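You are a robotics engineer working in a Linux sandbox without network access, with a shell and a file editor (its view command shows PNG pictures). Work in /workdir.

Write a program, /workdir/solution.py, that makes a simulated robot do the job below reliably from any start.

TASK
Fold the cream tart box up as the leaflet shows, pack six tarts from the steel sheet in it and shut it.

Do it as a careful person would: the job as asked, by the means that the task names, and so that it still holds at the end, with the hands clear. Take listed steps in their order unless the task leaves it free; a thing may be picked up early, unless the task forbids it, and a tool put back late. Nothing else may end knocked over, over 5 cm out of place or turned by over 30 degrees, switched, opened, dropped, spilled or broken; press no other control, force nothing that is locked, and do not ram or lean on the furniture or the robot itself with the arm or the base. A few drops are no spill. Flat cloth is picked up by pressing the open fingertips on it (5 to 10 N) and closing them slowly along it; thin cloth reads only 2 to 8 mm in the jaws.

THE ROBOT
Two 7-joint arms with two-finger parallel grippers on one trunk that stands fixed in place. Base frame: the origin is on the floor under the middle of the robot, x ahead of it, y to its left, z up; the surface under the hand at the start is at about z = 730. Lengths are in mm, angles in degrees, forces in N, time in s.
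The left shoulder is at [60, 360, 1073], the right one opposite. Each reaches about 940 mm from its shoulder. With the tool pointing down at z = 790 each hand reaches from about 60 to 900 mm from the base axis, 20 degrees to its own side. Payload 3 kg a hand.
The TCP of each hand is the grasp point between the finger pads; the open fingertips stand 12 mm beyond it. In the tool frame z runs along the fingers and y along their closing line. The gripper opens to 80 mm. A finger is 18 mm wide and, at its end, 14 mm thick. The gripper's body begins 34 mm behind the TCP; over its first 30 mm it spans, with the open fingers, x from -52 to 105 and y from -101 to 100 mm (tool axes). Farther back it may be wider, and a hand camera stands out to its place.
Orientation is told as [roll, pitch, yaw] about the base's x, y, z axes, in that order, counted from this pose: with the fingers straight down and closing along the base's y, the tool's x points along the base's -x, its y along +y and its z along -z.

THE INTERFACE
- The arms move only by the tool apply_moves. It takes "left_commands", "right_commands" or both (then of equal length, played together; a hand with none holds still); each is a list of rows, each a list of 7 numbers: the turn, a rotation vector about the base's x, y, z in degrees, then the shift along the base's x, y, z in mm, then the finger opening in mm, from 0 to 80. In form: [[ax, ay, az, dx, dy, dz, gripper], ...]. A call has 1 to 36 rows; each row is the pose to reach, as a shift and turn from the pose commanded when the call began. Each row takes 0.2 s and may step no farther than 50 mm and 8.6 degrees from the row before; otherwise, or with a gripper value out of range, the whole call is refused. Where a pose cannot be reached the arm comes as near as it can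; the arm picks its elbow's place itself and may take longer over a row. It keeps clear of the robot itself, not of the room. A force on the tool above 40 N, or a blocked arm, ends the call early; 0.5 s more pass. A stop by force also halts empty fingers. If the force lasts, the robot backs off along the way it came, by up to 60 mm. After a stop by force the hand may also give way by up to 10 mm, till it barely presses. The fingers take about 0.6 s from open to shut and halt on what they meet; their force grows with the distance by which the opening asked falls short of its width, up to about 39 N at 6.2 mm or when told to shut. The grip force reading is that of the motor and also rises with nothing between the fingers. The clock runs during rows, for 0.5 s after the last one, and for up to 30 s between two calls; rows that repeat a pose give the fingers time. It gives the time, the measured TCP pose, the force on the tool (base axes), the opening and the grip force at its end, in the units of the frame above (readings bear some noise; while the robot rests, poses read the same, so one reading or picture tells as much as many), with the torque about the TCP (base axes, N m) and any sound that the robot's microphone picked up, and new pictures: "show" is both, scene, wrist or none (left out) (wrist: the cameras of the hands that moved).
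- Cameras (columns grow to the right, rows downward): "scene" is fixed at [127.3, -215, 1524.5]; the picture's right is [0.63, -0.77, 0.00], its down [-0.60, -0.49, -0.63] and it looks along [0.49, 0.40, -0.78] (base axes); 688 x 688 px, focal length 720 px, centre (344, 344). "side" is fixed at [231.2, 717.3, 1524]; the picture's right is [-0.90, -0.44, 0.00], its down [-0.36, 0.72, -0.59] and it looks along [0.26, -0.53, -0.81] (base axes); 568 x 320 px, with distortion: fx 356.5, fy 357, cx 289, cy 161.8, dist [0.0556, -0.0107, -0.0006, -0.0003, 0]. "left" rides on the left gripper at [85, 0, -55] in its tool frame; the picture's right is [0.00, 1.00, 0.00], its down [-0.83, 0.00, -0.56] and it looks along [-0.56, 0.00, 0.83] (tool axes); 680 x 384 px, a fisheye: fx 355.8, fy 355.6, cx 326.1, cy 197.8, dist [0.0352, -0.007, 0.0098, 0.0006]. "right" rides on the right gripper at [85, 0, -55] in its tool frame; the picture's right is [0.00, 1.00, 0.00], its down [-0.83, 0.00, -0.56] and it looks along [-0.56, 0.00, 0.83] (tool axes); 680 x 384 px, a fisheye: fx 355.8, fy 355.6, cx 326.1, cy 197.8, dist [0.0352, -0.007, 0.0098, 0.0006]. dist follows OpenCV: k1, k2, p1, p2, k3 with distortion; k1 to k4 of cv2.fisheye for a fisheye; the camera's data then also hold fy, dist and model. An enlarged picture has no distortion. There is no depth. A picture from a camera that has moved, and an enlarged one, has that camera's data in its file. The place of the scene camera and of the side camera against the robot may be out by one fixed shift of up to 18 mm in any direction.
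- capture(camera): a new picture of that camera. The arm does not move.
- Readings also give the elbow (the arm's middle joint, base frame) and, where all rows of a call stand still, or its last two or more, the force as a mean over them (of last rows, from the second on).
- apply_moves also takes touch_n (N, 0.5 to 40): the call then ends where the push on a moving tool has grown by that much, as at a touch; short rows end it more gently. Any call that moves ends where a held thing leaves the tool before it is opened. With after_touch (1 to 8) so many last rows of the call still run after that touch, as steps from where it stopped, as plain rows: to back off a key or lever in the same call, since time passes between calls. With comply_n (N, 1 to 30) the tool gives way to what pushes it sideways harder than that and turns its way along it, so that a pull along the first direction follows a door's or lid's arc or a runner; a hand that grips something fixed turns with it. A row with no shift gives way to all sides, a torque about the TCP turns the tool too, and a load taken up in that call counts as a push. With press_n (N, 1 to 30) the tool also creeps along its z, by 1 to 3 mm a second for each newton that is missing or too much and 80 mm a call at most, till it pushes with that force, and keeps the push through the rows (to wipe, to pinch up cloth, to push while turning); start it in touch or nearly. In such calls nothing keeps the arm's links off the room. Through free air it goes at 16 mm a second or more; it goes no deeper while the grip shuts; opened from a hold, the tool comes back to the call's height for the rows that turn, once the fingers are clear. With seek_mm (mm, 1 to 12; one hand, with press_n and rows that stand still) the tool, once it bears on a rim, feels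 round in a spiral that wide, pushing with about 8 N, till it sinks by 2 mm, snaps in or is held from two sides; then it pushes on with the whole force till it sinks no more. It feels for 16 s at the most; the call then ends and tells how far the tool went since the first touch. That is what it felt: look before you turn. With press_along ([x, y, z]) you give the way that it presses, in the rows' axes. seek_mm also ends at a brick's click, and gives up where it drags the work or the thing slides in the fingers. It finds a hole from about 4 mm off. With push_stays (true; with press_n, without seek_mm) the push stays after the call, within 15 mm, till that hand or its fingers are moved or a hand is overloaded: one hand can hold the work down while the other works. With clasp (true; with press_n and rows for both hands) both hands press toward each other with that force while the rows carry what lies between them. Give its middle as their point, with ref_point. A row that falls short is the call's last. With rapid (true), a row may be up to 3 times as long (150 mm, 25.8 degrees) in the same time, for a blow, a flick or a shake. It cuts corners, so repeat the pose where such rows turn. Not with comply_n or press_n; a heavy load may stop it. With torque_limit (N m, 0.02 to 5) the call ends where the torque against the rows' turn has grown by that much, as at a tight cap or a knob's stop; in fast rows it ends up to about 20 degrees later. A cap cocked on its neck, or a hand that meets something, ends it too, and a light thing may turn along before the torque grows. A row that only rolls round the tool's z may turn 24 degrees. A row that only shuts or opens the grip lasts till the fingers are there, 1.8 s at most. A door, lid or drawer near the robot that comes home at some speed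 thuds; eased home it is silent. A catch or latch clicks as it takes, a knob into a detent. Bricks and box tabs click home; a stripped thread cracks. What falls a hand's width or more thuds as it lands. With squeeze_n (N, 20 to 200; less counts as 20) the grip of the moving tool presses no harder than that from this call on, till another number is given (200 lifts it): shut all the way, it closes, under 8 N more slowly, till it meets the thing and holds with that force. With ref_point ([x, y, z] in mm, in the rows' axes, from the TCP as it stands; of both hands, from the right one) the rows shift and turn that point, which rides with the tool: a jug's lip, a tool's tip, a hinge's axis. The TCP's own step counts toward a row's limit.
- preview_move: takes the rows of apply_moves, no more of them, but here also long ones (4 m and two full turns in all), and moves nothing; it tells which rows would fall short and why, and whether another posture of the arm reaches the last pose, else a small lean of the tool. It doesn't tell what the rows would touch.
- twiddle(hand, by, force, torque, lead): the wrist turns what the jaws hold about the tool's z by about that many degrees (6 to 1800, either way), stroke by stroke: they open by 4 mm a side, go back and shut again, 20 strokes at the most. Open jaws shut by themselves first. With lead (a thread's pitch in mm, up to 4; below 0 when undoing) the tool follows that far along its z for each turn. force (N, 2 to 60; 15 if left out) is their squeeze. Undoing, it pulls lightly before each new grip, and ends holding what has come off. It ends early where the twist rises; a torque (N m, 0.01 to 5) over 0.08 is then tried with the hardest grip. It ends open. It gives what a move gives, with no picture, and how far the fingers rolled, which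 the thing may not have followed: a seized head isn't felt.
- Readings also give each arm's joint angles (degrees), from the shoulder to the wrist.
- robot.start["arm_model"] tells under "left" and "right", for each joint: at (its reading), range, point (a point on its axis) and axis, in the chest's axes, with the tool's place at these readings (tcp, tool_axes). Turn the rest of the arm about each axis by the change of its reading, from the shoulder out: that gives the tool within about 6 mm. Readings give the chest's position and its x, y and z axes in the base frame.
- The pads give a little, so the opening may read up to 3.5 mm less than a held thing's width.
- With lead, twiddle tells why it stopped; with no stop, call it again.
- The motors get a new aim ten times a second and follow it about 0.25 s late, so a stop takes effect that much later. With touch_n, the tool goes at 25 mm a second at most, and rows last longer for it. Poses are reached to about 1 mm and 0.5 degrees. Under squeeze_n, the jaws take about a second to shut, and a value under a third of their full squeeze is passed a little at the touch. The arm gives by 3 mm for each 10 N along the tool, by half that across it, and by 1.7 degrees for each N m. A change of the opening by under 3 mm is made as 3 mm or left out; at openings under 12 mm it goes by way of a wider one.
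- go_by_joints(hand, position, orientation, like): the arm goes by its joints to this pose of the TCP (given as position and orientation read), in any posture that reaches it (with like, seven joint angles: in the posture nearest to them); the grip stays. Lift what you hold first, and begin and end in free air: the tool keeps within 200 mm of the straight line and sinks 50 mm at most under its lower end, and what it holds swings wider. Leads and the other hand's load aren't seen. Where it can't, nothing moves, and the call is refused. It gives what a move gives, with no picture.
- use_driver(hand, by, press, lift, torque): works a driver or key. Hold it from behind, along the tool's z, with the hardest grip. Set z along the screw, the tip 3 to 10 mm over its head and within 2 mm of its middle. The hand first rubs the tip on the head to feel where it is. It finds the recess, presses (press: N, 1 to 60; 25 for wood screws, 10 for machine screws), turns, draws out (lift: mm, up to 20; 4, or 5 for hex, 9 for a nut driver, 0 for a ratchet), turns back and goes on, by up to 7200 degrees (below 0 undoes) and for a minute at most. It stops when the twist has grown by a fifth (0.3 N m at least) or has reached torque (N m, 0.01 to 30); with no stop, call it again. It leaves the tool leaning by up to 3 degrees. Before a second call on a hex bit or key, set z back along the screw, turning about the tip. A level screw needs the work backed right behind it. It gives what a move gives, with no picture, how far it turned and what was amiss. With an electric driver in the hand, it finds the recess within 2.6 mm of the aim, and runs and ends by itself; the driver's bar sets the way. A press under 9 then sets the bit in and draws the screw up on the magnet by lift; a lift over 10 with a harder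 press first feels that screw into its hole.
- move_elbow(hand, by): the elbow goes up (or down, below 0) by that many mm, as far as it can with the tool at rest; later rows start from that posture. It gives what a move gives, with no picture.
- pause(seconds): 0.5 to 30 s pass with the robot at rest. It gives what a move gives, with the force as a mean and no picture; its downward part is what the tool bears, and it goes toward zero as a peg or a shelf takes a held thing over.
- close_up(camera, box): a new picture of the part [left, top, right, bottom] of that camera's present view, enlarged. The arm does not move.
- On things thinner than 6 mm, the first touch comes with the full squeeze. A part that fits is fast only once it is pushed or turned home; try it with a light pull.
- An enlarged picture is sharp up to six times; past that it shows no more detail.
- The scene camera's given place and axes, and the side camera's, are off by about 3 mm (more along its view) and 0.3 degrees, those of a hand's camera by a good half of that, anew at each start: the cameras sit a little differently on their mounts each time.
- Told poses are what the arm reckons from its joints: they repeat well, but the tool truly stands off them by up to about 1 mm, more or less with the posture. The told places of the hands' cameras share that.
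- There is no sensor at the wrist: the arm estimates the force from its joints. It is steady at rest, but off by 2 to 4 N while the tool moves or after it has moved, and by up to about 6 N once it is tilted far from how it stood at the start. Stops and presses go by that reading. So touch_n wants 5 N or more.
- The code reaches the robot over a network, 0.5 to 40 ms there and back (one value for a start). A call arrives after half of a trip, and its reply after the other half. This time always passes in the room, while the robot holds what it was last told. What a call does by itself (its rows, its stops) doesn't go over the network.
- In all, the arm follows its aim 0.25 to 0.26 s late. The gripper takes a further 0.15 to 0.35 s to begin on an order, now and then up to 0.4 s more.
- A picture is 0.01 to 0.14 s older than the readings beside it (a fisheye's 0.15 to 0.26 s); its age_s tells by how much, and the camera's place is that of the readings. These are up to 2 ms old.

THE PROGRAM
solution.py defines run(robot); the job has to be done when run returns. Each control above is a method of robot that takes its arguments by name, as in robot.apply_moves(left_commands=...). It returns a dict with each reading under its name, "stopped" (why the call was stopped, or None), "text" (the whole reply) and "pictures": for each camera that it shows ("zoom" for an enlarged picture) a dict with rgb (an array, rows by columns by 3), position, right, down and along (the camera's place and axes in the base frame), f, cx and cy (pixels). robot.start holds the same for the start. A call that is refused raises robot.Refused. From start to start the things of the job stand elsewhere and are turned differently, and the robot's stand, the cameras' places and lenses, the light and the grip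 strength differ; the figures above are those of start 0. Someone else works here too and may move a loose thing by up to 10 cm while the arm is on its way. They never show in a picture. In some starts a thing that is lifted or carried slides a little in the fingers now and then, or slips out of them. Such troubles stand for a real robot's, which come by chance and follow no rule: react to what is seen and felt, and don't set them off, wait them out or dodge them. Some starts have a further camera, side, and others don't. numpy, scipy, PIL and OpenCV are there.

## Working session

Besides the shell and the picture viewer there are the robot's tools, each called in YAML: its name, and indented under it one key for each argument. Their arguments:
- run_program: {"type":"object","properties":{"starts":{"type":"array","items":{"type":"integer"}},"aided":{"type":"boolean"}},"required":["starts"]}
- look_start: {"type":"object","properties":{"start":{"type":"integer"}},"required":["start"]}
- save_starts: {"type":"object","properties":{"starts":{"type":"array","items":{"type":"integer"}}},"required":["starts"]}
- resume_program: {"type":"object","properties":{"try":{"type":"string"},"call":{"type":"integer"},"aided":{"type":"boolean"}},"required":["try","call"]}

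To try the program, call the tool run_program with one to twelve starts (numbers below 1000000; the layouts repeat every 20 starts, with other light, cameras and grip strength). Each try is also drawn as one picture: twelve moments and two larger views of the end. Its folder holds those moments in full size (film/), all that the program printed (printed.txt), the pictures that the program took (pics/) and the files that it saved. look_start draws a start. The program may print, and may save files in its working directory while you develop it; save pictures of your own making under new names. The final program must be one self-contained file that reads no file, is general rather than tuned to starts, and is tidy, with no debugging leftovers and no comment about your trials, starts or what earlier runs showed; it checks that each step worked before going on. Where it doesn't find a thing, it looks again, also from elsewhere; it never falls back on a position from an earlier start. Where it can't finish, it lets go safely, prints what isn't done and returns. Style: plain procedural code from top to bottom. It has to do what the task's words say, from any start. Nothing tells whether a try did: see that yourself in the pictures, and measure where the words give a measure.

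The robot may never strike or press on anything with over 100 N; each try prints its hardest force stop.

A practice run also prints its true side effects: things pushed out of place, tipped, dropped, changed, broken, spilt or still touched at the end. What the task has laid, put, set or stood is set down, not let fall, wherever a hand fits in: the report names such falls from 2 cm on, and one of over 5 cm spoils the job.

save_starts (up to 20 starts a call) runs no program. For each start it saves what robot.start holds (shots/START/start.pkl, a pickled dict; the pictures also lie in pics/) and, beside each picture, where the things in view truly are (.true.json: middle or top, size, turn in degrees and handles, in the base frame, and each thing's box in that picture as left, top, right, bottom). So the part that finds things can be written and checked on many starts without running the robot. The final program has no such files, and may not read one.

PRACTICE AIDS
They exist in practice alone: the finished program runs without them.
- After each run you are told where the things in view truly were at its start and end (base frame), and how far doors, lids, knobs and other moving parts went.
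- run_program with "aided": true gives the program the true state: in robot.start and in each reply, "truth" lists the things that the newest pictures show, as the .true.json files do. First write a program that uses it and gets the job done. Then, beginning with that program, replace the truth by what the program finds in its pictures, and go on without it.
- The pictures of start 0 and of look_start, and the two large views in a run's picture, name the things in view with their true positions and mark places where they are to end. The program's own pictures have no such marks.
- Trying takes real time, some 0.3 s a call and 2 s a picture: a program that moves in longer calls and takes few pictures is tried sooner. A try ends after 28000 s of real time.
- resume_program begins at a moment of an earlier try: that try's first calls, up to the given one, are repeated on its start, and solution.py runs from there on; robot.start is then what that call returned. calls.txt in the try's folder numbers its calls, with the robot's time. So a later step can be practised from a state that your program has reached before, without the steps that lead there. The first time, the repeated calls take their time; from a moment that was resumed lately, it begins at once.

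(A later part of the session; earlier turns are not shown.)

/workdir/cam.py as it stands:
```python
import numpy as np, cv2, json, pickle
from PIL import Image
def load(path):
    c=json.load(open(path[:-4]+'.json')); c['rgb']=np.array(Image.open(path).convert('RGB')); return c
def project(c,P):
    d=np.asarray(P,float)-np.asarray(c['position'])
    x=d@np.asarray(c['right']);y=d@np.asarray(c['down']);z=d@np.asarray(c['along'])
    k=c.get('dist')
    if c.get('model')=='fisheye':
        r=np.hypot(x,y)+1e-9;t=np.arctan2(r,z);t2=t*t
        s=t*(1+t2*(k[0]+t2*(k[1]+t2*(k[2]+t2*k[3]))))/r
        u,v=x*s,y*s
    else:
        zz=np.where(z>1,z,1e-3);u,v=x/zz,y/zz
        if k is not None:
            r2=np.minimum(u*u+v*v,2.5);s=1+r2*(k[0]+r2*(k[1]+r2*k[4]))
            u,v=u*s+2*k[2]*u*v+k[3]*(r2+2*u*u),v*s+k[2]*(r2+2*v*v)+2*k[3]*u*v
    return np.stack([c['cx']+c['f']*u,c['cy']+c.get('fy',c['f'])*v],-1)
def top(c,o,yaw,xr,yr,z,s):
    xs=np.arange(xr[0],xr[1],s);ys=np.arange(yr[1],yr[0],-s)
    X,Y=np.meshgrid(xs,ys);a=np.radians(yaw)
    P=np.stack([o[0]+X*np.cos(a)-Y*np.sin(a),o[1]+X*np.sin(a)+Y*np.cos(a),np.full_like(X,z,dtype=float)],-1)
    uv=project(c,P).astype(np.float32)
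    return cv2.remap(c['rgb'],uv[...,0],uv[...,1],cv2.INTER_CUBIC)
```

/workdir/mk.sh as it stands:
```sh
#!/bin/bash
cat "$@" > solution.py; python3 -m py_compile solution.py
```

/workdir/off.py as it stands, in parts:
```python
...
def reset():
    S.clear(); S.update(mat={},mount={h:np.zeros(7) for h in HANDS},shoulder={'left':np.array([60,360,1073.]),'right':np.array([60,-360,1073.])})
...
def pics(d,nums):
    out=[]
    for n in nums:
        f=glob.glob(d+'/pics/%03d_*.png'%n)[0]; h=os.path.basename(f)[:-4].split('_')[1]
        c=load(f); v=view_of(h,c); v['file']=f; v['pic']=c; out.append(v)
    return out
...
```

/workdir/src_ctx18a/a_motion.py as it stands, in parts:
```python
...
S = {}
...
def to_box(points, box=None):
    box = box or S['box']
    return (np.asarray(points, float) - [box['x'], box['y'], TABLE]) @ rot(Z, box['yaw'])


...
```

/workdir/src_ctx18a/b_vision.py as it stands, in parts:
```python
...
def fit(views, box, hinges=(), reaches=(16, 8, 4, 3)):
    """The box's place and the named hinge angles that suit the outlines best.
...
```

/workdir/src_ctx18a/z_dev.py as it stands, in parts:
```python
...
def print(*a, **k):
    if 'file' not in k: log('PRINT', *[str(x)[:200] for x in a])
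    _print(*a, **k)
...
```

View /tmp/m.png

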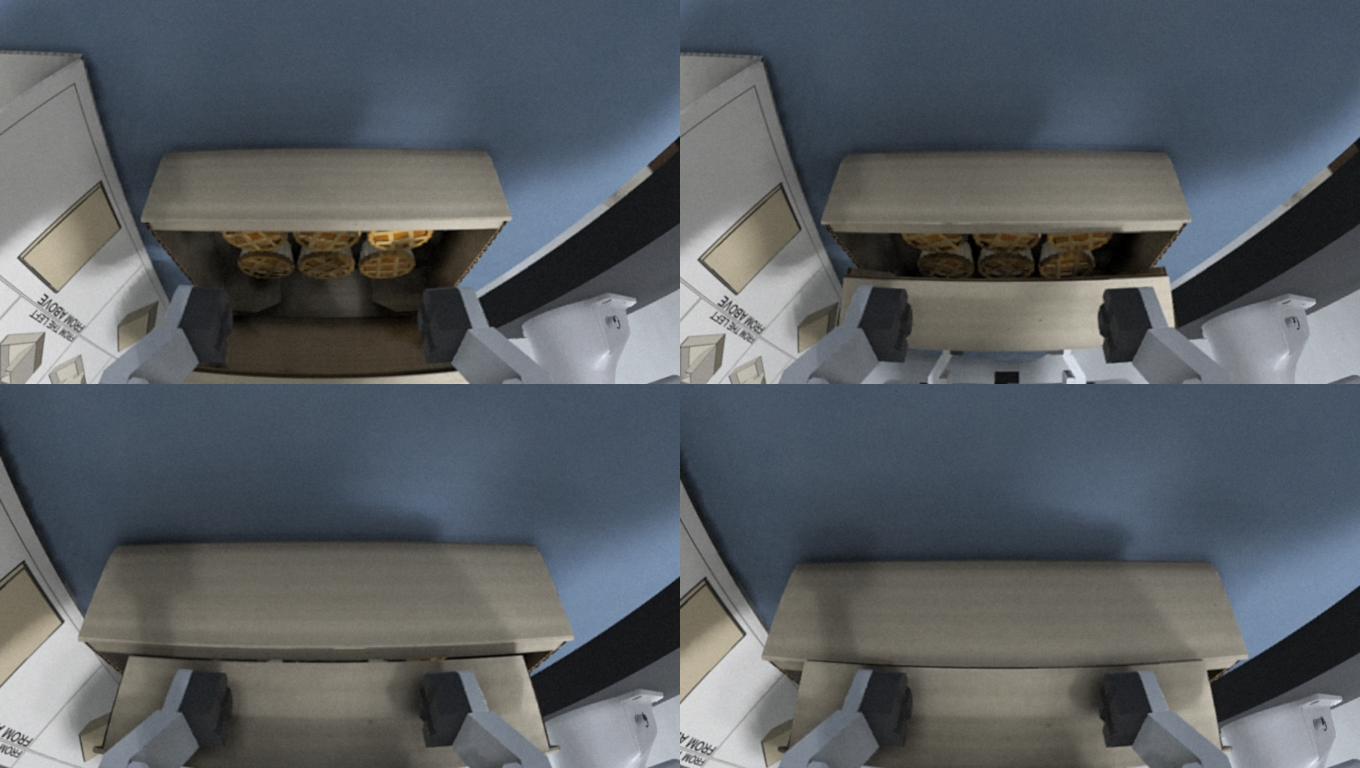

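```bash
cd /workdir && sed -n 1,235p src/b_vision.py; cat off.py; cat t17d.py
```

```text
# ---------------------------------------------------------------- the box as hinged panels

def band(half_width, y0, y1):
    return [(-half_width, y0), (half_width, y0), (half_width, y1), (-half_width, y1)]


def blank_panels():
    """Each panel of the flat blank: its parent, a point of its crease, the way out from it, its outline."""
    panels = {
        'base': (None, (0, 0), X, band(91.5, -76.5, 76.5)),
        'front wall': ('base', (0, -76.5), -Y, band(92.8, -121.7, -76.5)),
        'wall top': ('front wall', (0, -121.7), -Y, band(88.5, -128.4, -121.7)),
        'inner wall': ('wall top', (0, -128.4), -Y, [(-88.5, -128.4), (88.5, -128.4), (85.7, -170.2), (-85.7, -170.2)]),
        'back wall': ('base', (0, 76.5), Y, band(91.5, 76.5, 121.5)),
        'lid': ('back wall', (0, 121.5), Y, band(87.5, 121.5, 264.5)),
        'tuck': ('lid', (0, 264.5), Y, [(-82.2, 264.5), (82.2, 264.5), (70.5, 301.2), (-70.5, 301.2)]),
    }
    for hand, s in SIDE.items():
        def mirrored(outline):
            return [(s * x, y) for x, y in outline]
        side = hand + ' side'
        panels[side] = ('base', (s * 91.5, 0), s * X, mirrored([(91.5, -73.5), (136.4, -73.5), (136.4, 73.5), (91.5, 73.5)]))
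        panels[hand + ' back ear'] = (side, (0, 73.5), Y, mirrored(
            [(94.8, 73.5), (134.4, 73.5), (134.4, 106), (124, 126.1), (94.8, 126.1)]))
        panels[hand + ' front ear'] = (side, (0, -73.5), -Y, mirrored(
            [(94.8, -73.5), (134.4, -73.5), (134.4, -111), (123.5, -130.6), (94.8, -130.6)]))
        panels[hand + ' wing'] = ('lid', (s * 86.6, 0), s * X, mirrored(
            [(86.6, 127), (98, 133), (108, 142), (117, 155), (123.7, 169), (123.7, 244), (86.6, 258.5)]))
        panels[hand + ' tab'] = ('inner wall', (0, -170.2), -Y, mirrored([(33, -170.2), (67, -170.2), (66, -173.1), (34, -173.1)]))
    return panels


PANELS = blank_panels()
SLABS = {name: np.array([(x, y, z) for z in (0, CARD) for x, y in panel[3]]) for name, panel in PANELS.items()}
PLACE = ['x', 'y', 'yaw']


def panel_frames(box):
    """For each panel, the turn and shift that take it from the flat blank into the base frame."""
    frames = {None: (rot(Z, box['yaw']), np.array([box['x'], box['y'], TABLE]))}
    for name, (parent, crease, out, _) in PANELS.items():
        turn, shift = frames[parent]
        if box.get(name):
            pivot = np.array([*crease, CARD / 2])
            fold = rot([out[1], -out[0], 0], box[name])
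            turn, shift = turn @ fold, shift + turn @ (pivot - fold @ pivot)
        frames[name] = turn, shift
    return frames


def panel_corners(box):
    frames = panel_frames(box)
    return {name: slab @ frames[name][0].T + frames[name][1] for name, slab in SLABS.items()}


# ---------------------------------------------------------------- pictures

FOCAL = 356.0
SIZE = (920, 520)
CENTRE = np.array(SIZE) / 2
CARD_WARMTH = 0.45


def straightened(picture):
    """A fisheye picture as a pinhole camera would take it, and where it has content."""
    u, v = np.meshgrid((np.arange(SIZE[0]) - CENTRE[0]) / FOCAL, (np.arange(SIZE[1]) - CENTRE[1]) / FOCAL)
    radius = np.hypot(u, v) + 1e-9
    angle = np.arctan(radius)
    scale = angle * np.polyval([*picture['dist'][3::-1], 1], angle ** 2) / radius
    column = (picture['cx'] + picture['f'] * u * scale).astype(np.float32)
    row = (picture['cy'] + picture['fy'] * v * scale).astype(np.float32)
    height, width = picture['rgb'].shape[:2]
    image = cv2.remap(picture['rgb'].astype(np.float32), column, row, cv2.INTER_LINEAR)
    return image, (column > 1) & (row > 1) & (column < width - 2) & (row < height - 2)


def view_of(hand, picture):
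    """A picture as warmth: 0 on the mat, about 0.6 on grey, 1 on card and over 2 on pastry."""
    image, seen = straightened(picture)
    red, _, blue = cv2.split(cv2.GaussianBlur(image, (0, 0), 0.7) + 3)
    ratio = np.log(red / blue)
    lit = np.sort(ratio[seen & (blue > 45)])
    bluest = lit[len(lit) // 50]
    level = float(np.median(lit[lit < bluest + 0.1]))
    if hand not in S['mat'] or level < S['mat'][hand] + 0.06:
        S['mat'][hand] = level
    level = S['mat'][hand]
    warmth = np.where(seen & (red + blue > 30), (ratio - level) / CARD_WARMTH, 0.6).astype(np.float32)
    return {'hand': hand, 'warmth': warmth, 'seen': seen, 'bright': red + blue,
            'blueness': blue - red * np.float32(np.exp(-level - CARD_WARMTH)),
            'mat': warmth < 0.3, 'card': (warmth > 0.85) & (warmth < 1.6),
            'position': np.array(picture['position'], float),
            'axes': np.array([picture['right'], picture['down'], picture['along']], float).T}


def snap(hand):
    return view_of(hand, S['robot'].capture(camera=hand)['pictures'][hand])


def camera(view, mount=None):
    """Place and axes of a view's camera, corrected for how it sits on its mount."""
    mount = S['mount'][view['hand']] if mount is None else mount
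    return (view['position'] + view['axes'] @ mount[:3],
            view['axes'] @ Rotation.from_rotvec(np.radians(mount[3:6])).as_matrix())


def project(place, points):
    local = (points - place[0]) @ place[1]
    return CENTRE + FOCAL * local[..., :2] / np.maximum(local[..., 2:], 15)


def sample(image, pixels, outside):
    pixels = np.clip(pixels, -9, 9999).astype(np.float32)
    return cv2.remap(image, pixels[..., 0], pixels[..., 1], cv2.INTER_LINEAR, borderValue=outside)


def filled(polygons, size):
    mask = np.zeros(size[::-1], np.uint8)
    for polygon in polygons:
        cv2.fillConvexPoly(mask, cv2.convexHull(np.round(polygon * 8).astype(np.int32)), 1, shift=3)
    return mask


# ---------------------------------------------------------------- fitting the box to pictures

def outline_points(view, box):
    """Points of the model's outer outline in a view: their panels, flat places, pixels and outward normals."""
    place = camera(view)
    pixels = {name: project(place, corners) for name, corners in panel_corners(box).items()}
    covered = filled(pixels.values(), SIZE).astype(np.float32)
    frames = panel_frames(box)
    owners, flat, spots, normals = [], [], [], []
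    for index, (name, corners) in enumerate(pixels.items()):
        hull = cv2.convexHull(corners.astype(np.float32), returnPoints=False)[:, 0]
        for i, j in zip(hull, np.roll(hull, -1)):
            along = corners[j] - corners[i]
            count = int(min(np.linalg.norm(along), 900) / 5)
            if count:
                points = SLABS[name][i] + (np.arange(count)[:, None] + 0.5) / count * (SLABS[name][j] - SLABS[name][i])
                normal = unit([along[1], -along[0]])
                owners += [index] * count
                flat.append(points)
                spots.append(project(place, points @ frames[name][0].T + frames[name][1]))
                normals += [normal * np.sign(normal @ (corners[i] - corners.mean(0)))] * count
    if not owners:
        return np.zeros(0, int), np.zeros((0, 3)), np.zeros((0, 2)), np.zeros((0, 2))
    flat, spots, normals = np.vstack(flat), np.vstack(spots), np.array(normals)
    beyond = spots[:, None] + normals[:, None] * np.array([2.0, 4.0, 6.0])[:, None]
    keep = (sample(covered, beyond, 1).max(1) < 0.5) & (sample(view['seen'].astype(np.float32), beyond, 0).min(1) > 0.9)
    return np.array(owners)[keep], flat[keep], spots[keep], normals[keep]


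def edge_matches(view, box, reach):
    """For each outline point, the nearest place along its normal where card gives way to mat."""
    owners, flat, spots, normals = outline_points(view, box)
    if not len(owners):
        return owners, flat, spots, normals
    steps = np.arange(-reach - 4, reach + 4.1, 0.5)
    pixels = spots[:, None] + normals[:, None] * steps[:, None]
    warmth, blueness = sample(view['warmth'], pixels, 0.6), sample(view['blueness'], pixels, 0)
    k = np.arange(8, len(steps) - 9)
    half = (blueness[:, k + 6] + blueness[:, k + 8]) / 4
    inside = np.maximum(warmth[:, k - 5], warmth[:, k - 8])
    crossing = ((blueness[:, k] < half) & (blueness[:, k + 1] >= half) & (inside > 0.8) & (inside < 1.7)
                & (warmth[:, k + 6] < 0.35) & (warmth[:, k + 8] < 0.3))
    best = np.where(crossing, abs(steps[k]), np.inf).argmin(1)
    rows = np.arange(len(best))
    low, high = blueness[rows, k[best]], blueness[rows, k[best] + 1]
    offset = steps[k[best]] + 0.5 * (half[rows, best] - low) / np.maximum(high - low, 1e-3)
    found = crossing[rows, best]
    return owners[found], flat[found], (spots + normals * offset[:, None])[found], normals[found]


def edge_errors(box, views, matches, mounts):
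    frames = panel_frames(box)
    turns = np.array([frames[name][0] for name in PANELS])
    shifts = np.array([frames[name][1] for name in PANELS])
    errors = []
    for view, (owners, flat, edges, normals) in zip(views, matches):
        mount = mounts[view['hand']]
        pixels = project(camera(view, mount), np.einsum('nij,nj->ni', turns[owners], flat) + shifts[owners])
        errors.append(((edges - pixels) * normals).sum(1) - mount[6])
    return np.concatenate(errors)


def fit(views, box, hinges=(), reaches=(16, 8, 4, 3)):
    """The box's place and the named hinge angles that suit the outlines best.

    Also gives the number of outline points that agree and how far the place may be off, in mm.
    """
    names = PLACE + list(hinges)
    first = np.array([box.get(name, 0.0) for name in names], float)
    leeway = np.array([15, 15, 8] + [12] * len(hinges), float)
    bound = np.array([200, 200, 60] + [14] * len(hinges), float)
    values = first
    for reach in reaches:
        matches = [edge_matches(view, {**box, **dict(zip(names, values))}, reach) for view in views]

        def misfit(v):
            return np.r_[edge_errors({**box, **dict(zip(names, v))}, views, matches, S['mount']), (v - first) / leeway]

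        result = least_squares(misfit, values, bounds=(first - bound, first + bound), loss='cauchy', f_scale=reach / 4, max_nfev=12)
        values = result.x
    spread = np.sqrt(abs(np.diag(np.linalg.pinv(result.jac.T @ result.jac))))
    agreeing = int((abs(result.fun[:-len(names)]) < 1.5).sum())
    return {**box, **dict(zip(names, values.tolist()))}, agreeing, float(np.linalg.norm(spread[:3] * [1, 1, 2.5]))


def calibrate(views, box):
    """Find the mounts of both hand cameras together with the place of the flat blank."""
    leeway = np.tile([2, 2, 2, 0.25, 0.25, 0.25, 1], 2)
    values = np.r_[[box[name] for name in PLACE], S['mount']['left'], S['mount']['right']]
    for reach in (8, 4, 3):
        matches = [edge_matches(view, box, reach) for view in views]

        def misfit(v):
            mounts = {'left': v[3:10], 'right': v[10:]}
            return np.r_[edge_errors(dict(zip(PLACE, v)), views, matches, mounts), 3 * v[3:] / leeway]

        values = least_squares(misfit, values, loss='soft_l1', f_scale=reach / 4, max_nfev=12).x
        box = dict(zip(PLACE, values.tolist()))
        S['mount'] = {'left': values[3:10], 'right': values[10:]}
    return box


# ---------------------------------------------------------------- the table from above

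CELL = 4.0
GRID = np.stack(np.meshgrid(np.arange(100, 1100, CELL), np.arange(-480, 1000, CELL), indexing='ij'), -1)


def from_above(view, key, places=GRID, height=0.0, outside=0.0):
    points = np.concatenate([places, np.full(places.shape[:-1] + (1,), TABLE + height)], -1)
import glob,json,time,sys,os
import numpy as np
from PIL import Image
from cam import load
np.set_printoptions(precision=2,suppress=True,linewidth=220)
for f in sorted(glob.glob('/workdir/src/[a-g]_*.py')): exec(compile(open(f).read(),f,'exec'))
def reset():
    S.clear(); S.update(mat={},mount={h:np.zeros(7) for h in HANDS},shoulder={'left':np.array([60,360,1073.]),'right':np.array([60,-360,1073.])})
def views_in(d):
    out=[]
    for f in sorted(glob.glob(d+'/pics/*.png'),key=lambda f:int(os.path.basename(f).split('_')[0])):
        h=os.path.basename(f)[:-4].split('_')[1]
        if h in HANDS:
            c=load(f); v=view_of(h,c); v['file']=f; v['pic']=c; out.append(v)
    return out
def draw(v,box,reach=4):
    im=straightened(v['pic'])[0].astype(np.uint8).copy()
    for p in outline_points(v,box)[2]: cv2.circle(im,tuple(int(round(x)) for x in p),1,(255,0,0),-1)
    for p in edge_matches(v,box,reach)[2]: cv2.circle(im,tuple(int(round(x)) for x in p),1,(0,255,0),-1)
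    return im
def sheet(ims,cols,name='pics/m.png',scale=1):
    ims=[cv2.resize(i,None,fx=scale,fy=scale,interpolation=cv2.INTER_AREA) for i in ims]
    ims+=[ims[0]*0]*(-len(ims)%cols)
    Image.fromarray(np.vstack([np.hstack(ims[i:i+cols]) for i in range(0,len(ims),cols)])).save(name)
def state(d,step=-1):
    reset(); L=[json.loads(l) for l in open(d+'/state.jsonl')]
    st=(L[-1] if step<0 else [l for l in L if l['step']==step][0])['S']
    S.update(st)
    for k in ('mount','shoulder'): S[k]={h:np.array(v) for h,v in st[k].items()}
    S['chest']=np.array(S['chest'])
def pics(d,nums):
    out=[]
    for n in nums:
        f=glob.glob(d+'/pics/%03d_*.png'%n)[0]; h=os.path.basename(f)[:-4].split('_')[1]
        c=load(f); v=view_of(h,c); v['file']=f; v['pic']=c; out.append(v)
    return out
def last(d,k=2):
    return pics(d,sorted(int(os.path.basename(f)[:3]) for f in glob.glob(d+'/pics/*.png'))[-k:])
def verdict(v,box):
    im=straightened(v['pic'])[0].astype(np.uint8).copy()
    _,_,spots,normals=outline_points(v,box)
    if len(spots):
      inner,outer=sample(v['warmth'],spots[:,None]+normals[:,None]*[[-4],[4]],0.6).T
      for p,i,o in zip(spots,inner,outer):
        c=(255,0,0) if i<0.3 else (255,0,255) if 0.95<o<1.5 else (0,255,0) if i>0.8 and o<0.3 else (255,255,0)
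        cv2.circle(im,tuple(int(round(x)) for x in p),2,c,-1)
    return im[20:500,110:810]
def at_call(d,call,k=2):
    caps=[int(c[0]) for c in (l.split() for l in open(d+'/calls.txt')) if c[-1]=='capture']
    nums=sorted(int(os.path.basename(f).split('_')[0]) for f in glob.glob(d+'/pics/*.png'))
    n=len(nums)-len(caps)+sum(c<=call for c in caps)
    return pics(d,nums[n-k:n])
def recalibrate(d):
    reset(); caps=[int(c[0]) for c in (l.split() for l in open(d+'/calls.txt')) if c[-1]=='capture']
    V=at_call(d,caps[5],6); fresh,blank=V[:2],V[2:]
    S['box']=fit(fresh,search(fresh,ORIGIN,np.arange(-180,180,5)))[0]
    S['box']=calibrate(blank,fit(blank,S['box'])[0])
    views=V+pics0(d); find_bounds(views); S['sheet']=cv2.minAreaRect(np.float32(gather_tarts(views))); S['sheet top']=26; find_leaflet(views)
def pics0(d):
    out=[]
    for h in HANDS:
        for f in glob.glob(d+'/pics/000_%s.png'%h):
            c=load(f); v=view_of(h,c); v['file']=f; v['pic']=c; out.append(v)
    return out
def bs(b): return '(%.1f %.1f %.1f) '%(b['x'],b['y'],b['yaw'])+' '.join('%s=%.0f'%(''.join(w[0] for w in k.split()) if ' ' in k else k,v) for k,v in b.items() if k not in PLACE)
from off import *
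import pickle
d='runs/127_start1004'; recalibrate(d); print(S['box'],S['mount'],S['leaflet'],S['sheet'])
box={'x':480,'y':250,'yaw':15,**LOCKED_FRONT,'left back ear':86,'right back ear':86,'left front ear':86,'right front ear':86,'left wing':91,'right wing':91,'tuck':66,'back wall':38,'lid':3}
for c in (582,612,619):
    V=at_call(d,c,2)
    if c==582: box=fit(V,search(V,box,np.arange(0,30,4)))[0]
    box,n,sp=fit(V,box,sprung_hinges(box)+['lid'],(10,6,4,3)); print(c,bs(box),n,sp,contradiction(V,box))
    if c==612: keep=dict(box)
pickle.dump((dict(S),keep),open('/tmp/s1004.pkl','wb'))
for c in (640,662,688,714):
    V=at_call(d,c,2); box.update({'back wall':55,'lid':53,'tuck':45})
    box=fit(V,search(V,box,np.arange(0,30,4)))[0]
    for _ in range(2): box,n,sp=fit(V,box,sprung_hinges(box),(10,6,4,3))
    print(c,bs(box),n,sp,contradiction(V,box))
```

```bash
cd /workdir && cat > t18a.py <<'EOF'
from off import *
import pickle
reset(); st,box=pickle.load(open('/tmp/s1004.pkl','rb')); S.update(st)
def tr(d,n,b,truth):
    V=pics(d,[n])
    g={**box,**b,'back wall':87,'lid':75,'tuck':95}
    for name,kw in (('plain',{}),('wide',{'reaches':(40,20,8,4,3)})):
        t=time.time(); r,a,sp=fit(V,g,**kw)
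        print(d[5:8],n,name,'%.1f %.1f %.1f'%(r['x'],r['y'],r['yaw']),'rel',to_box([r['x'],r['y'],730],g)[:2],a,'%.2f'%sp,'truth',truth,'%.2fs'%(time.time()-t))
tr('runs/132_start1004',716,dict(x=500.1,y=190,yaw=15.3),(496,206))
tr('runs/132_start1004',746,dict(x=496.5,y=206.9,yaw=15.3),(491,222))
for d in ('runs/130_start1004','runs/131_start1004'):
    print(sorted(os.path.basename(f) for f in glob.glob(d+'/pics/*right.png')))
EOF
python3 t18a.py
```

```text
132 716 plain 503.8 190.9 14.7 rel [ 3.84 -0.12] 6 18.43 truth (496, 206) 0.08s
132 716 wide 498.1 205.3 15.2 rel [ 2.12 15.25] 211 0.18 truth (496, 206) 0.09s
132 746 plain 498.2 207.4 15.5 rel [ 1.76 -0.01] 5 17.51 truth (491, 222) 0.07s
132 746 wide 493.3 221.9 14.9 rel [ 0.83 15.27] 211 0.19 truth (491, 222) 0.08s
['698_right.png', '702_right.png', '709_right.png', '712_right.png', '715_right.png', '718_right.png', '721_right.png', '724_right.png', '727_right.png', '730_right.png', '733_right.png', '736_right.png', '739_right.png', '746_right.png', '750_right.png', '757_right.png', '760_right.png', '763_right.png', '766_right.png', '769_right.png', '772_right.png', '775_right.png', '778_right.png', '781_right.png', '784_right.png', '787_right.png', '791_right.png', '794_right.png', '800_right.png']
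['669_right.png', '673_right.png', '681_right.png', '684_right.png', '687_right.png', '690_right.png', '693_right.png', '696_right.png', '699_right.png', '703_right.png', '706_right.png', '712_right.png']
```

```bash
cd /workdir && diff -r src src_ctx18a; ./mk.sh src/[a-g]_*.py && wc -l solution.py && grep -n "truth\|open(" solution.py
```

```text
1749 solution.py
```

run_program:
  starts: [1012,1013,1014,1015,1016,1017,1018,1019,1020,1021,1022,1023]

```text
start 1012: the program ran to its end; ended at 1162 s after 647 calls; force stops 0; side effects: none; picture: runs/133_start1012/film.png
truly, at the start (base frame, mm): cream tart box middle [513.0, 264.0, 731.0], turned -26.0 degrees; tart middle [373.0, -170.0, 744.0], turned -158.0 degrees; cream tart box inside top [513.0, 265.0, 733.0], turned -26.0 degrees; tart middle [299.0, -166.0, 744.0], turned 177.0 degrees; tart middle [377.0, -97.0, 744.0], turned -108.0 degrees; tart middle [381.0, -24.0, 744.0], turned -58.0 degrees; tart middle [307.0, -20.0, 744.0], turned -83.0 degrees; tart middle [303.0, -93.0, 744.0], turned -133.0 degrees; cream tart box left side middle [410.0, 314.0, 731.0], turned to 0.0 degrees (shut 90.0, open 0.0); cream tart box back wall middle [556.0, 353.0, 731.0], turned to -0.0 degrees (shut 90.0, open 0.0); cream tart box left back ear middle [453.0, 402.0, 731.0], turned to 0.0 degrees (shut 90.0, open 0.0); cream tart box front wall middle [469.0, 175.0, 731.0], turned to -0.0 degrees (shut 90.0, open 0.0); cream tart box left front ear middle [366.0, 222.0, 731.0], turned to -0.0 degrees (shut 90.0, open 0.0); cream tart box wall top middle [458.0, 151.0, 731.0], turned to -0.0 degrees (shut 90.0, open 0.0); cream tart box right side middle [615.0, 214.0, 731.0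], turned to 0.0 degrees (shut 90.0, open 0.0); cream tart box inner wall middle [447.0, 128.0, 731.0], turned to 0.0 degrees (shut 90.0, open 0.0)
truly, at the end (base frame, mm): cream tart box middle [525.0, 202.0, 731.0], turned 21.0 degrees; tart middle [472.0, 211.0, 743.0], turned -85.0 degrees; cream tart box inside top [524.0, 204.0, 733.0], turned 21.0 degrees; tart middle [516.0, 226.0, 743.0], turned -61.0 degrees; tart middle [560.0, 243.0, 743.0], turned -135.0 degrees; tart middle [488.0, 164.0, 743.0], turned -110.0 degrees; tart middle [533.0, 180.0, 743.0], turned 175.0 degrees; cream tart box wall top middle [551.0, 134.0, 777.0], turned to 83.4 degrees (shut 90.0, open 0.0); cream tart box lid middle [522.0, 209.0, 775.0], turned to 93.6 degrees (shut 90.0, open 0.0); cream tart box left front ear middle [492.0, 112.0, 754.0], turned to 89.6 degrees (shut 90.0, open 0.0); cream tart box lid flap middle [548.0, 141.0, 756.0], turned to 86.0 degrees (shut 90.0, open 0.0); cream tart box inner wall middle [549.0, 137.0, 755.0], turned to 95.6 degrees (shut 90.0, open 0.0); cream tart box front wall middle [552.0, 130.0, 754.0], turned to 89.4 degrees (shut 90.0, open 0.0); cream tart box left lid wing middle [442.0, 176.0, 758.0], turned to 90.6 degrees (shut 90.0, open 0.0); cream tart box left side middle [439.0, 170.0, 754.0], turned to 89.8 degrees (shut 90.0, open 0.0); cream tart box right front ear middle [610.0, 156.0, 754.0], turned to 89.6 degrees (shut 90.0, open 0.0)
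truly, parts that move: cream tart box left side turns from 90 (shut) to 0 (open) degrees: 0 at the start, -0.1 to 144.3 on the way, 89.8 at the end; cream tart box back wall turns from 90 (shut) to 0 (open) degrees: -0 at the start, -0.5 to 90.6 on the way, 87.3 at the end; cream tart box left back ear turns from 90 (shut) to 0 (open) degrees: 0 at the start, -23.3 to 152.5 on the way, 89.4 at the end; cream tart box front wall turns from 90 (shut) to 0 (open) degrees: -0 at the start, -0.1 to 90.6 on the way, 89.4 at the end; cream tart box left front ear turns from 90 (shut) to 0 (open) degrees: -0 at the start, -23.4 to 142 on the way, 89.6 at the end; cream tart box wall top turns from 90 (shut) to 0 (open) degrees: -0 at the start, -0 to 90.8 on the way, 83.4 at the end; cream tart box right side turns from 90 (shut) to 0 (open) degrees: 0 at the start, 0 to 145.3 on the way, 89.5 at the end; cream tart box inner wall turns from 90 (shut) to 0 (open) degrees: 0 at the start, 0 to 110.2 on the way, 95.6 at the end
The box is folded, packed and shut.

start 1013: the program ran to its end; ended at 1033 s after 596 calls; force stops 1, the hardest at 40 N; side effects: none; picture: runs/133_start1013/film.png
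truly, at the start (base frame, mm): cream tart box middle [538.0, 153.0, 731.0], turned 34.0 degrees; tart middle [364.0, -165.0, 744.0], turned 94.0 degrees; cream tart box inside top [537.0, 155.0, 733.0], turned 34.0 degrees; tart middle [432.0, -192.0, 744.0], turned 144.0 degrees; tart middle [391.0, -96.0, 744.0], turned 69.0 degrees; tart middle [500.0, -218.0, 744.0], turned -166.0 degrees; tart middle [527.0, -149.0, 744.0], turned 169.0 degrees; tart middle [459.0, -123.0, 744.0], turned 119.0 degrees; cream tart box back wall middle [482.0, 235.0, 731.0], turned to -0.0 degrees (shut 90.0, open 0.0); cream tart box left back ear middle [388.0, 170.0, 731.0], turned to 0.0 degrees (shut 90.0, open 0.0); cream tart box left side middle [444.0, 89.0, 731.0], turned to 0.0 degrees (shut 90.0, open 0.0); cream tart box lid middle [429.0, 313.0, 731.0], turned to 0.0 degrees (shut 90.0, open 0.0); cream tart box right back ear middle [576.0, 299.0, 731.0], turned to 0.0 degrees (shut 90.0, open 0.0); cream tart box right side middle [632.0, 218.0, 731.0], turned to 0.0 degrees (shut 90.0, open 0.0); cream tart box left lid wing middle [341.0, 256.0, 731.0], turned to 0.0 degrees (shut 90.0, open 0.0); cream tart box front wall middle [594.0, 72.0, 731.0], turned to -0.0 degrees (shut 90.0, open 0.0)
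truly, at the end (base frame, mm): cream tart box middle [524.0, 196.0, 731.0], turned 20.0 degrees; tart middle [471.0, 206.0, 743.0], turned 66.0 degrees; cream tart box inside top [524.0, 198.0, 733.0], turned 20.0 degrees; tart middle [515.0, 223.0, 743.0], turned 116.0 degrees; tart middle [559.0, 239.0, 743.0], turned 167.0 degrees; tart middle [487.0, 160.0, 743.0], turned 93.0 degrees; tart middle [530.0, 177.0, 743.0], turned 141.0 degrees; tart middle [575.0, 192.0, 743.0], turned -168.0 degrees; cream tart box wall top middle [550.0, 127.0, 777.0], turned to 87.7 degrees (shut 90.0, open 0.0); cream tart box lid middle [522.0, 203.0, 776.0], turned to 93.2 degrees (shut 90.0, open 0.0); cream tart box lid flap middle [547.0, 135.0, 757.0], turned to 86.3 degrees (shut 90.0, open 0.0); cream tart box left front ear middle [491.0, 106.0, 754.0], turned to 89.6 degrees (shut 90.0, open 0.0); cream tart box inner wall middle [548.0, 131.0, 755.0], turned to 91.4 degrees (shut 90.0, open 0.0); cream tart box front wall middle [551.0, 124.0, 754.0], turned to 89.3 degrees (shut 90.0, open 0.0); cream tart box left lid wing middle [442.0, 171.0, 759.0], turned to 92.3 degrees (shut 90.0, open 0.0); cream tart box left side middle [439.0, 165.0, 754.0], turned to 90.4 degrees (shut 90.0, open 0.0)
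truly, parts that move: cream tart box back wall turns from 90 (shut) to 0 (open) degrees: -0 at the start, -0.4 to 90.6 on the way, 87.2 at the end; cream tart box left back ear turns from 90 (shut) to 0 (open) degrees: 0 at the start, -34.2 to 152.6 on the way, 89.4 at the end; cream tart box left side turns from 90 (shut) to 0 (open) degrees: 0 at the start, -0.1 to 148 on the way, 90.4 at the end; cream tart box lid turns from 90 (shut) to 0 (open) degrees: 0 at the start, 0 to 93.2 on the way, 93.2 at the end; cream tart box right back ear turns from 90 (shut) to 0 (open) degrees: 0 at the start, -26.6 to 149.4 on the way, 89.4 at the end; cream tart box right side turns from 90 (shut) to 0 (open) degrees: 0 at the start, 0 to 145.5 on the way, 89.8 at the end; cream tart box left lid wing turns from 90 (shut) to 0 (open) degrees: 0 at the start, 0 to 154.6 on the way, 92.3 at the end; cream tart box front wall turns from 90 (shut) to 0 (open) degrees: -0 at the start, -0.1 to 90.6 on the way, 89.3 at the end
Trouble: stopped in row 12 (left hand): the force on the tool passed its limit at 40 N (the readings are from after the stop); the commanded pose is now the measured one
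The box is folded, packed and shut.

start 1014: the program ran to its end; ended at 1283 s after 720 calls; force stops 0; side effects: none; picture: runs/133_start1014/film.png
truly, at the start (base frame, mm): cream tart box middle [545.0, 260.0, 731.0], turned -30.0 degrees; tart middle [717.0, -31.0, 744.0], turned 174.0 degrees; cream tart box inside top [546.0, 262.0, 733.0], turned -30.0 degrees; tart middle [646.0, -11.0, 744.0], turned 124.0 degrees; tart middle [626.0, -83.0, 744.0], turned 149.0 degrees; tart middle [696.0, -103.0, 744.0], turned -161.0 degrees; tart middle [576.0, 9.0, 744.0], turned 74.0 degrees; tart middle [556.0, -63.0, 744.0], turned 99.0 degrees; cream tart box back wall middle [595.0, 346.0, 731.0], turned to -0.0 degrees (shut 90.0, open 0.0); cream tart box left back ear middle [495.0, 403.0, 731.0], turned to 0.0 degrees (shut 90.0, open 0.0); cream tart box left side middle [446.0, 317.0, 731.0], turned to 0.0 degrees (shut 90.0, open 0.0); cream tart box lid middle [641.0, 428.0, 731.0], turned to 0.0 degrees (shut 90.0, open 0.0); cream tart box left lid wing middle [553.0, 482.0, 731.0], turned to 0.0 degrees (shut 90.0, open 0.0); basket middle [605.0, -325.0, 748.0], turned -90.0 degrees; cream tart box right back ear middle [693.0, 289.0, 731.0], turned to 0.0 degrees (shut 90.0, open 0.0); cream tart box front wall middle [496.0, 174.0, 731.0], turned to -0.0 degrees (shut 90.0, open 0.0)
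truly, at the end (base frame, mm): cream tart box middle [479.0, 210.0, 731.0], turned 4.0 degrees; tart middle [431.0, 233.0, 743.0], turned 77.0 degrees; cream tart box inside top [479.0, 211.0, 733.0], turned 4.0 degrees; tart middle [478.0, 235.0, 743.0], turned 127.0 degrees; tart middle [524.0, 238.0, 743.0], turned 178.0 degrees; tart middle [434.0, 184.0, 743.0], turned 102.0 degrees; tart middle [480.0, 188.0, 743.0], turned 153.0 degrees; tart middle [527.0, 191.0, 743.0], turned -159.0 degrees; cream tart box wall top middle [484.0, 136.0, 777.0], turned to 83.7 degrees (shut 90.0, open 0.0); cream tart box lid middle [479.0, 217.0, 776.0], turned to 93.2 degrees (shut 90.0, open 0.0); cream tart box lid flap middle [483.0, 145.0, 757.0], turned to 86.3 degrees (shut 90.0, open 0.0); cream tart box inner wall middle [484.0, 140.0, 755.0], turned to 95.3 degrees (shut 90.0, open 0.0); cream tart box front wall middle [484.0, 133.0, 754.0], turned to 89.4 degrees (shut 90.0, open 0.0); cream tart box left front ear middle [421.0, 132.0, 754.0], turned to 89.6 degrees (shut 90.0, open 0.0); cream tart box right front ear middle [547.0, 141.0, 754.0], turned to 89.6 degrees (shut 90.0, open 0.0); cream tart box left lid wing middle [392.0, 208.0, 759.0], turned to 91.1 degrees (shut 90.0, open 0.0)
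truly, parts that move: cream tart box back wall turns from 90 (shut) to 0 (open) degrees: -0 at the start, -0.4 to 90.6 on the way, 87.2 at the end; cream tart box left back ear turns from 90 (shut) to 0 (open) degrees: 0 at the start, -26.6 to 151 on the way, 89.4 at the end; cream tart box left side turns from 90 (shut) to 0 (open) degrees: 0 at the start, -0.1 to 145.6 on the way, 89.6 at the end; cream tart box lid turns from 90 (shut) to 0 (open) degrees: 0 at the start, -0.2 to 93.2 on the way, 93.2 at the end; cream tart box left lid wing turns from 90 (shut) to 0 (open) degrees: 0 at the start, -0.1 to 152.9 on the way, 91.1 at the end; cream tart box right back ear turns from 90 (shut) to 0 (open) degrees: 0 at the start, -23.6 to 149.9 on the way, 89.4 at the end; cream tart box front wall turns from 90 (shut) to 0 (open) degrees: -0 at the start, -1 to 90.6 on the way, 89.4 at the end; cream tart box left front ear turns from 90 (shut) to 0 (open) degrees: -0 at the start, -26.7 to 144.3 on the way, 89.6 at the end
The box is folded, packed and shut.

start 1015: the program ran to its end; ended at 1148 s after 644 calls; force stops 0; side effects: none; picture: runs/133_start1015/film.png
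truly, at the start (base frame, mm): cream tart box middle [402.0, 233.0, 731.0], turned -4.0 degrees; tart middle [309.0, -163.0, 744.0], turned 114.0 degrees; cream tart box inside top [402.0, 235.0, 733.0], turned -4.0 degrees; tart middle [382.0, -165.0, 744.0], turned 164.0 degrees; tart middle [457.0, -92.0, 744.0], turned -171.0 degrees; tart middle [384.0, -91.0, 744.0], turned 139.0 degrees; tart middle [311.0, -89.0, 744.0], turned 89.0 degrees; tart middle [455.0, -166.0, 744.0], turned -146.0 degrees; leaflet middle [726.0, 234.0, 863.0], turned -95.0 degrees; basket middle [455.0, -375.0, 748.0], turned -90.0 degrees; cream tart box right side middle [516.0, 225.0, 731.0], turned to 0.0 degrees (shut 90.0, open 0.0); cream tart box right front ear middle [508.0, 123.0, 731.0], turned to -0.0 degrees (shut 90.0, open 0.0); cream tart box right back ear middle [522.0, 323.0, 731.0], turned to 0.0 degrees (shut 90.0, open 0.0); cream tart box front wall middle [395.0, 134.0, 731.0], turned to -0.0 degrees (shut 90.0, open 0.0); cream tart box wall top middle [393.0, 108.0, 731.0], turned to -0.0 degrees (shut 90.0, open 0.0); steel sheet middle [383.0, -128.0, 734.0], turned -91.0 degrees
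truly, at the end (base frame, mm): cream tart box middle [445.0, 242.0, 731.0], turned 14.0 degrees; tart middle [391.0, 258.0, 743.0], turned 88.0 degrees; cream tart box inside top [445.0, 244.0, 733.0], turned 14.0 degrees; tart middle [438.0, 271.0, 743.0], turned 141.0 degrees; tart middle [485.0, 281.0, 743.0], turned -171.0 degrees; tart middle [405.0, 211.0, 743.0], turned 113.0 degrees; tart middle [451.0, 222.0, 743.0], turned 163.0 degrees; tart middle [496.0, 235.0, 743.0], turned -148.0 degrees; cream tart box wall top middle [463.0, 171.0, 777.0], turned to 87.1 degrees (shut 90.0, open 0.0); cream tart box lid middle [443.0, 249.0, 774.0], turned to 94.4 degrees (shut 90.0, open 0.0); cream tart box inner wall middle [463.0, 175.0, 755.0], turned to 92.0 degrees (shut 90.0, open 0.0); cream tart box left front ear middle [402.0, 156.0, 754.0], turned to 89.6 degrees (shut 90.0, open 0.0); cream tart box lid flap middle [461.0, 179.0, 754.0], turned to 85.2 degrees (shut 90.0, open 0.0); cream tart box front wall middle [464.0, 168.0, 754.0], turned to 89.3 degrees (shut 90.0, open 0.0); cream tart box left lid wing middle [360.0, 225.0, 757.0], turned to 92.3 degrees (shut 90.0, open 0.0); cream tart box left side middle [357.0, 220.0, 754.0], turned to 89.8 degrees (shut 90.0, open 0.0)
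truly, parts that move: cream tart box right side turns from 90 (shut) to 0 (open) degrees: 0 at the start, 0 to 145.7 on the way, 89.6 at the end; cream tart box right front ear turns from 90 (shut) to 0 (open) degrees: -0 at the start, -27.1 to 94.1 on the way, 89.6 at the end; cream tart box right back ear turns from 90 (shut) to 0 (open) degrees: 0 at the start, -27.1 to 143.5 on the way, 89.4 at the end; cream tart box front wall turns from 90 (shut) to 0 (open) degrees: -0 at the start, -0 to 90.6 on the way, 89.3 at the end; cream tart box wall top turns from 90 (shut) to 0 (open) degrees: -0 at the start, -0.1 to 96.5 on the way, 87.1 at the end; cream tart box right lid wing turns from 90 (shut) to 0 (open) degrees: 0 at the start, 0 to 153.1 on the way, 91.2 at the end; cream tart box lid turns from 90 (shut) to 0 (open) degrees: 0 at the start, 0 to 94.4 on the way, 94.4 at the end; cream tart box lid flap turns from 90 (shut) to 0 (open) degrees: 0 at the start, 0 to 115.1 on the way, 85.2 at the end
The box is folded, packed and shut.

start 1016: the program ran to its end; ended at 944 s after 545 calls; force stops 0; side effects: none; picture: runs/133_start1016/film.png
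truly, at the start (base frame, mm): cream tart box middle [480.0, 106.0, 731.0], turned 11.0 degrees; tart middle [554.0, -132.0, 744.0], turned -18.0 degrees; cream tart box inside top [480.0, 107.0, 733.0], turned 11.0 degrees; tart middle [627.0, -136.0, 744.0], turned -68.0 degrees; tart middle [481.0, -128.0, 744.0], turned 32.0 degrees; tart middle [623.0, -210.0, 744.0], turned -93.0 degrees; tart middle [550.0, -206.0, 744.0], turned -43.0 degrees; tart middle [477.0, -202.0, 744.0], turned 7.0 degrees; cream tart box right side middle [592.0, 127.0, 731.0], turned to 0.0 degrees (shut 90.0, open 0.0); cream tart box right back ear middle [574.0, 224.0, 731.0], turned to 0.0 degrees (shut 90.0, open 0.0); leaflet middle [834.0, 83.0, 863.0], turned -100.0 degrees; cream tart box right front ear middle [611.0, 27.0, 731.0], turned to -0.0 degrees (shut 90.0, open 0.0); cream tart box right lid wing middle [546.0, 318.0, 731.0], turned to 0.0 degrees (shut 90.0, open 0.0); cream tart box back wall middle [462.0, 203.0, 731.0], turned to -0.0 degrees (shut 90.0, open 0.0); cream tart box front wall middle [499.0, 8.0, 731.0], turned to -0.0 degrees (shut 90.0, open 0.0); cream tart box lid middle [444.0, 296.0, 731.0], turned to 0.0 degrees (shut 90.0, open 0.0)
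truly, at the end (base frame, mm): cream tart box middle [573.0, 152.0, 731.0], turned 19.0 degrees; tart middle [520.0, 161.0, 743.0], turned 29.0 degrees; cream tart box inside top [573.0, 153.0, 733.0], turned 19.0 degrees; tart middle [564.0, 177.0, 743.0], turned -21.0 degrees; tart middle [608.0, 192.0, 743.0], turned -70.0 degrees; tart middle [537.0, 114.0, 743.0], turned 4.0 degrees; tart middle [581.0, 130.0, 743.0], turned -46.0 degrees; tart middle [624.0, 146.0, 743.0], turned -96.0 degrees; cream tart box wall top middle [598.0, 82.0, 777.0], turned to 86.2 degrees (shut 90.0, open 0.0); cream tart box lid middle [571.0, 158.0, 776.0], turned to 93.0 degrees (shut 90.0, open 0.0); cream tart box lid flap middle [595.0, 90.0, 758.0], turned to 86.5 degrees (shut 90.0, open 0.0); cream tart box left front ear middle [538.0, 62.0, 754.0], turned to 89.6 degrees (shut 90.0, open 0.0); cream tart box inner wall middle [596.0, 86.0, 755.0], turned to 92.8 degrees (shut 90.0, open 0.0); cream tart box front wall middle [599.0, 79.0, 754.0], turned to 89.4 degrees (shut 90.0, open 0.0); cream tart box left lid wing middle [490.0, 127.0, 759.0], turned to 91.9 degrees (shut 90.0, open 0.0); cream tart box left side middle [487.0, 121.0, 754.0], turned to 89.8 degrees (shut 90.0, open 0.0)
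truly, parts that move: cream tart box right side turns from 90 (shut) to 0 (open) degrees: 0 at the start, 0 to 145 on the way, 89.5 at the end; cream tart box right back ear turns from 90 (shut) to 0 (open) degrees: 0 at the start, -25.2 to 148.3 on the way, 89.3 at the end; cream tart box right front ear turns from 90 (shut) to 0 (open) degrees: -0 at the start, -25.2 to 146.9 on the way, 89.6 at the end; cream tart box right lid wing turns from 90 (shut) to 0 (open) degrees: 0 at the start, 0 to 153.9 on the way, 91.8 at the end; cream tart box back wall turns from 90 (shut) to 0 (open) degrees: -0 at the start, -0.4 to 90.5 on the way, 87.2 at the end; cream tart box front wall turns from 90 (shut) to 0 (open) degrees: -0 at the start, -0 to 90.6 on the way, 89.4 at the end; cream tart box lid turns from 90 (shut) to 0 (open) degrees: 0 at the start, 0 to 93 on the way, 93 at the end; cream tart box lid flap turns from 90 (shut) to 0 (open) degrees: 0 at the start, 0 to 117.7 on the way, 86.5 at the end
The box is folded, packed and shut.

start 1017: the program ran to its end; ended at 972 s after 557 calls; force stops 0; side effects: none; picture: runs/133_start1017/film.png
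truly, at the start (base frame, mm): cream tart box middle [511.0, 65.0, 731.0], turned 25.0 degrees; tart middle [413.0, -176.0, 744.0], turned 83.0 degrees; cream tart box inside top [510.0, 66.0, 733.0], turned 25.0 degrees; tart middle [485.0, -185.0, 744.0], turned 133.0 degrees; tart middle [548.0, -268.0, 744.0], turned -152.0 degrees; tart middle [558.0, -195.0, 744.0], turned -177.0 degrees; tart middle [403.0, -249.0, 744.0], turned 108.0 degrees; tart middle [476.0, -259.0, 744.0], turned 158.0 degrees; basket middle [505.0, -475.0, 748.0], turned -90.0 degrees; leaflet middle [816.0, 54.0, 863.0], turned -104.0 degrees; cream tart box right side middle [614.0, 114.0, 731.0], turned to 0.0 degrees (shut 90.0, open 0.0); steel sheet middle [480.0, -222.0, 734.0], turned -97.0 degrees; cream tart box right back ear middle [572.0, 203.0, 731.0], turned to 0.0 degrees (shut 90.0, open 0.0); cream tart box right front ear middle [658.0, 22.0, 731.0], turned to -0.0 degrees (shut 90.0, open 0.0); cream tart box back wall middle [469.0, 155.0, 731.0], turned to -0.0 degrees (shut 90.0, open 0.0); cream tart box front wall middle [554.0, -25.0, 731.0], turned to -0.0 degrees (shut 90.0, open 0.0)
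truly, at the end (base frame, mm): cream tart box middle [523.0, 190.0, 731.0], turned 19.0 degrees; tart middle [470.0, 203.0, 743.0], turned 86.0 degrees; cream tart box inside top [522.0, 192.0, 733.0], turned 19.0 degrees; tart middle [514.0, 217.0, 743.0], turned 136.0 degrees; tart middle [557.0, 232.0, 743.0], turned -174.0 degrees; tart middle [484.0, 155.0, 743.0], turned 111.0 degrees; tart middle [529.0, 171.0, 743.0], turned 161.0 degrees; tart middle [573.0, 185.0, 743.0], turned -148.0 degrees; cream tart box wall top middle [546.0, 120.0, 777.0], turned to 86.5 degrees (shut 90.0, open 0.0); cream tart box lid middle [521.0, 196.0, 773.0], turned to 93.6 degrees (shut 90.0, open 0.0); cream tart box left front ear middle [486.0, 101.0, 754.0], turned to 89.6 degrees (shut 90.0, open 0.0); cream tart box inner wall middle [545.0, 124.0, 755.0], turned to 92.5 degrees (shut 90.0, open 0.0); cream tart box front wall middle [547.0, 117.0, 754.0], turned to 89.4 degrees (shut 90.0, open 0.0); cream tart box lid flap middle [544.0, 128.0, 752.0], turned to 86.4 degrees (shut 90.0, open 0.0); cream tart box left lid wing middle [439.0, 166.0, 756.0], turned to 90.8 degrees (shut 90.0, open 0.0); cream tart box left side middle [436.0, 161.0, 754.0], turned to 90.1 degrees (shut 90.0, open 0.0)
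truly, parts that move: cream tart box right side turns from 90 (shut) to 0 (open) degrees: 0 at the start, 0 to 145.8 on the way, 89.5 at the end; cream tart box right back ear turns from 90 (shut) to 0 (open) degrees: 0 at the start, -27.4 to 147.9 on the way, 89.5 at the end; cream tart box right front ear turns from 90 (shut) to 0 (open) degrees: -0 at the start, -27.4 to 151.8 on the way, 89.6 at the end; cream tart box back wall turns from 90 (shut) to 0 (open) degrees: -0 at the start, -0.4 to 90.5 on the way, 89.1 at the end; cream tart box front wall turns from 90 (shut) to 0 (open) degrees: -0 at the start, -0 to 90.7 on the way, 89.4 at the end; cream tart box left front ear turns from 90 (shut) to 0 (open) degrees: -0 at the start, -28.1 to 144.8 on the way, 89.6 at the end; cream tart box inner wall turns from 90 (shut) to 0 (open) degrees: 0 at the start, 0 to 108.1 on the way, 92.5 at the end; cream tart box lid flap turns from 90 (shut) to 0 (open) degrees: 0 at the start, 0 to 113.6 on the way, 86.4 at the end
The box is folded, packed and shut.

start 1018: the program ran to its end; ended at 1075 s after 615 calls; force stops 1, the hardest at 40 N; side effects: none; picture: runs/133_start1018/film.png
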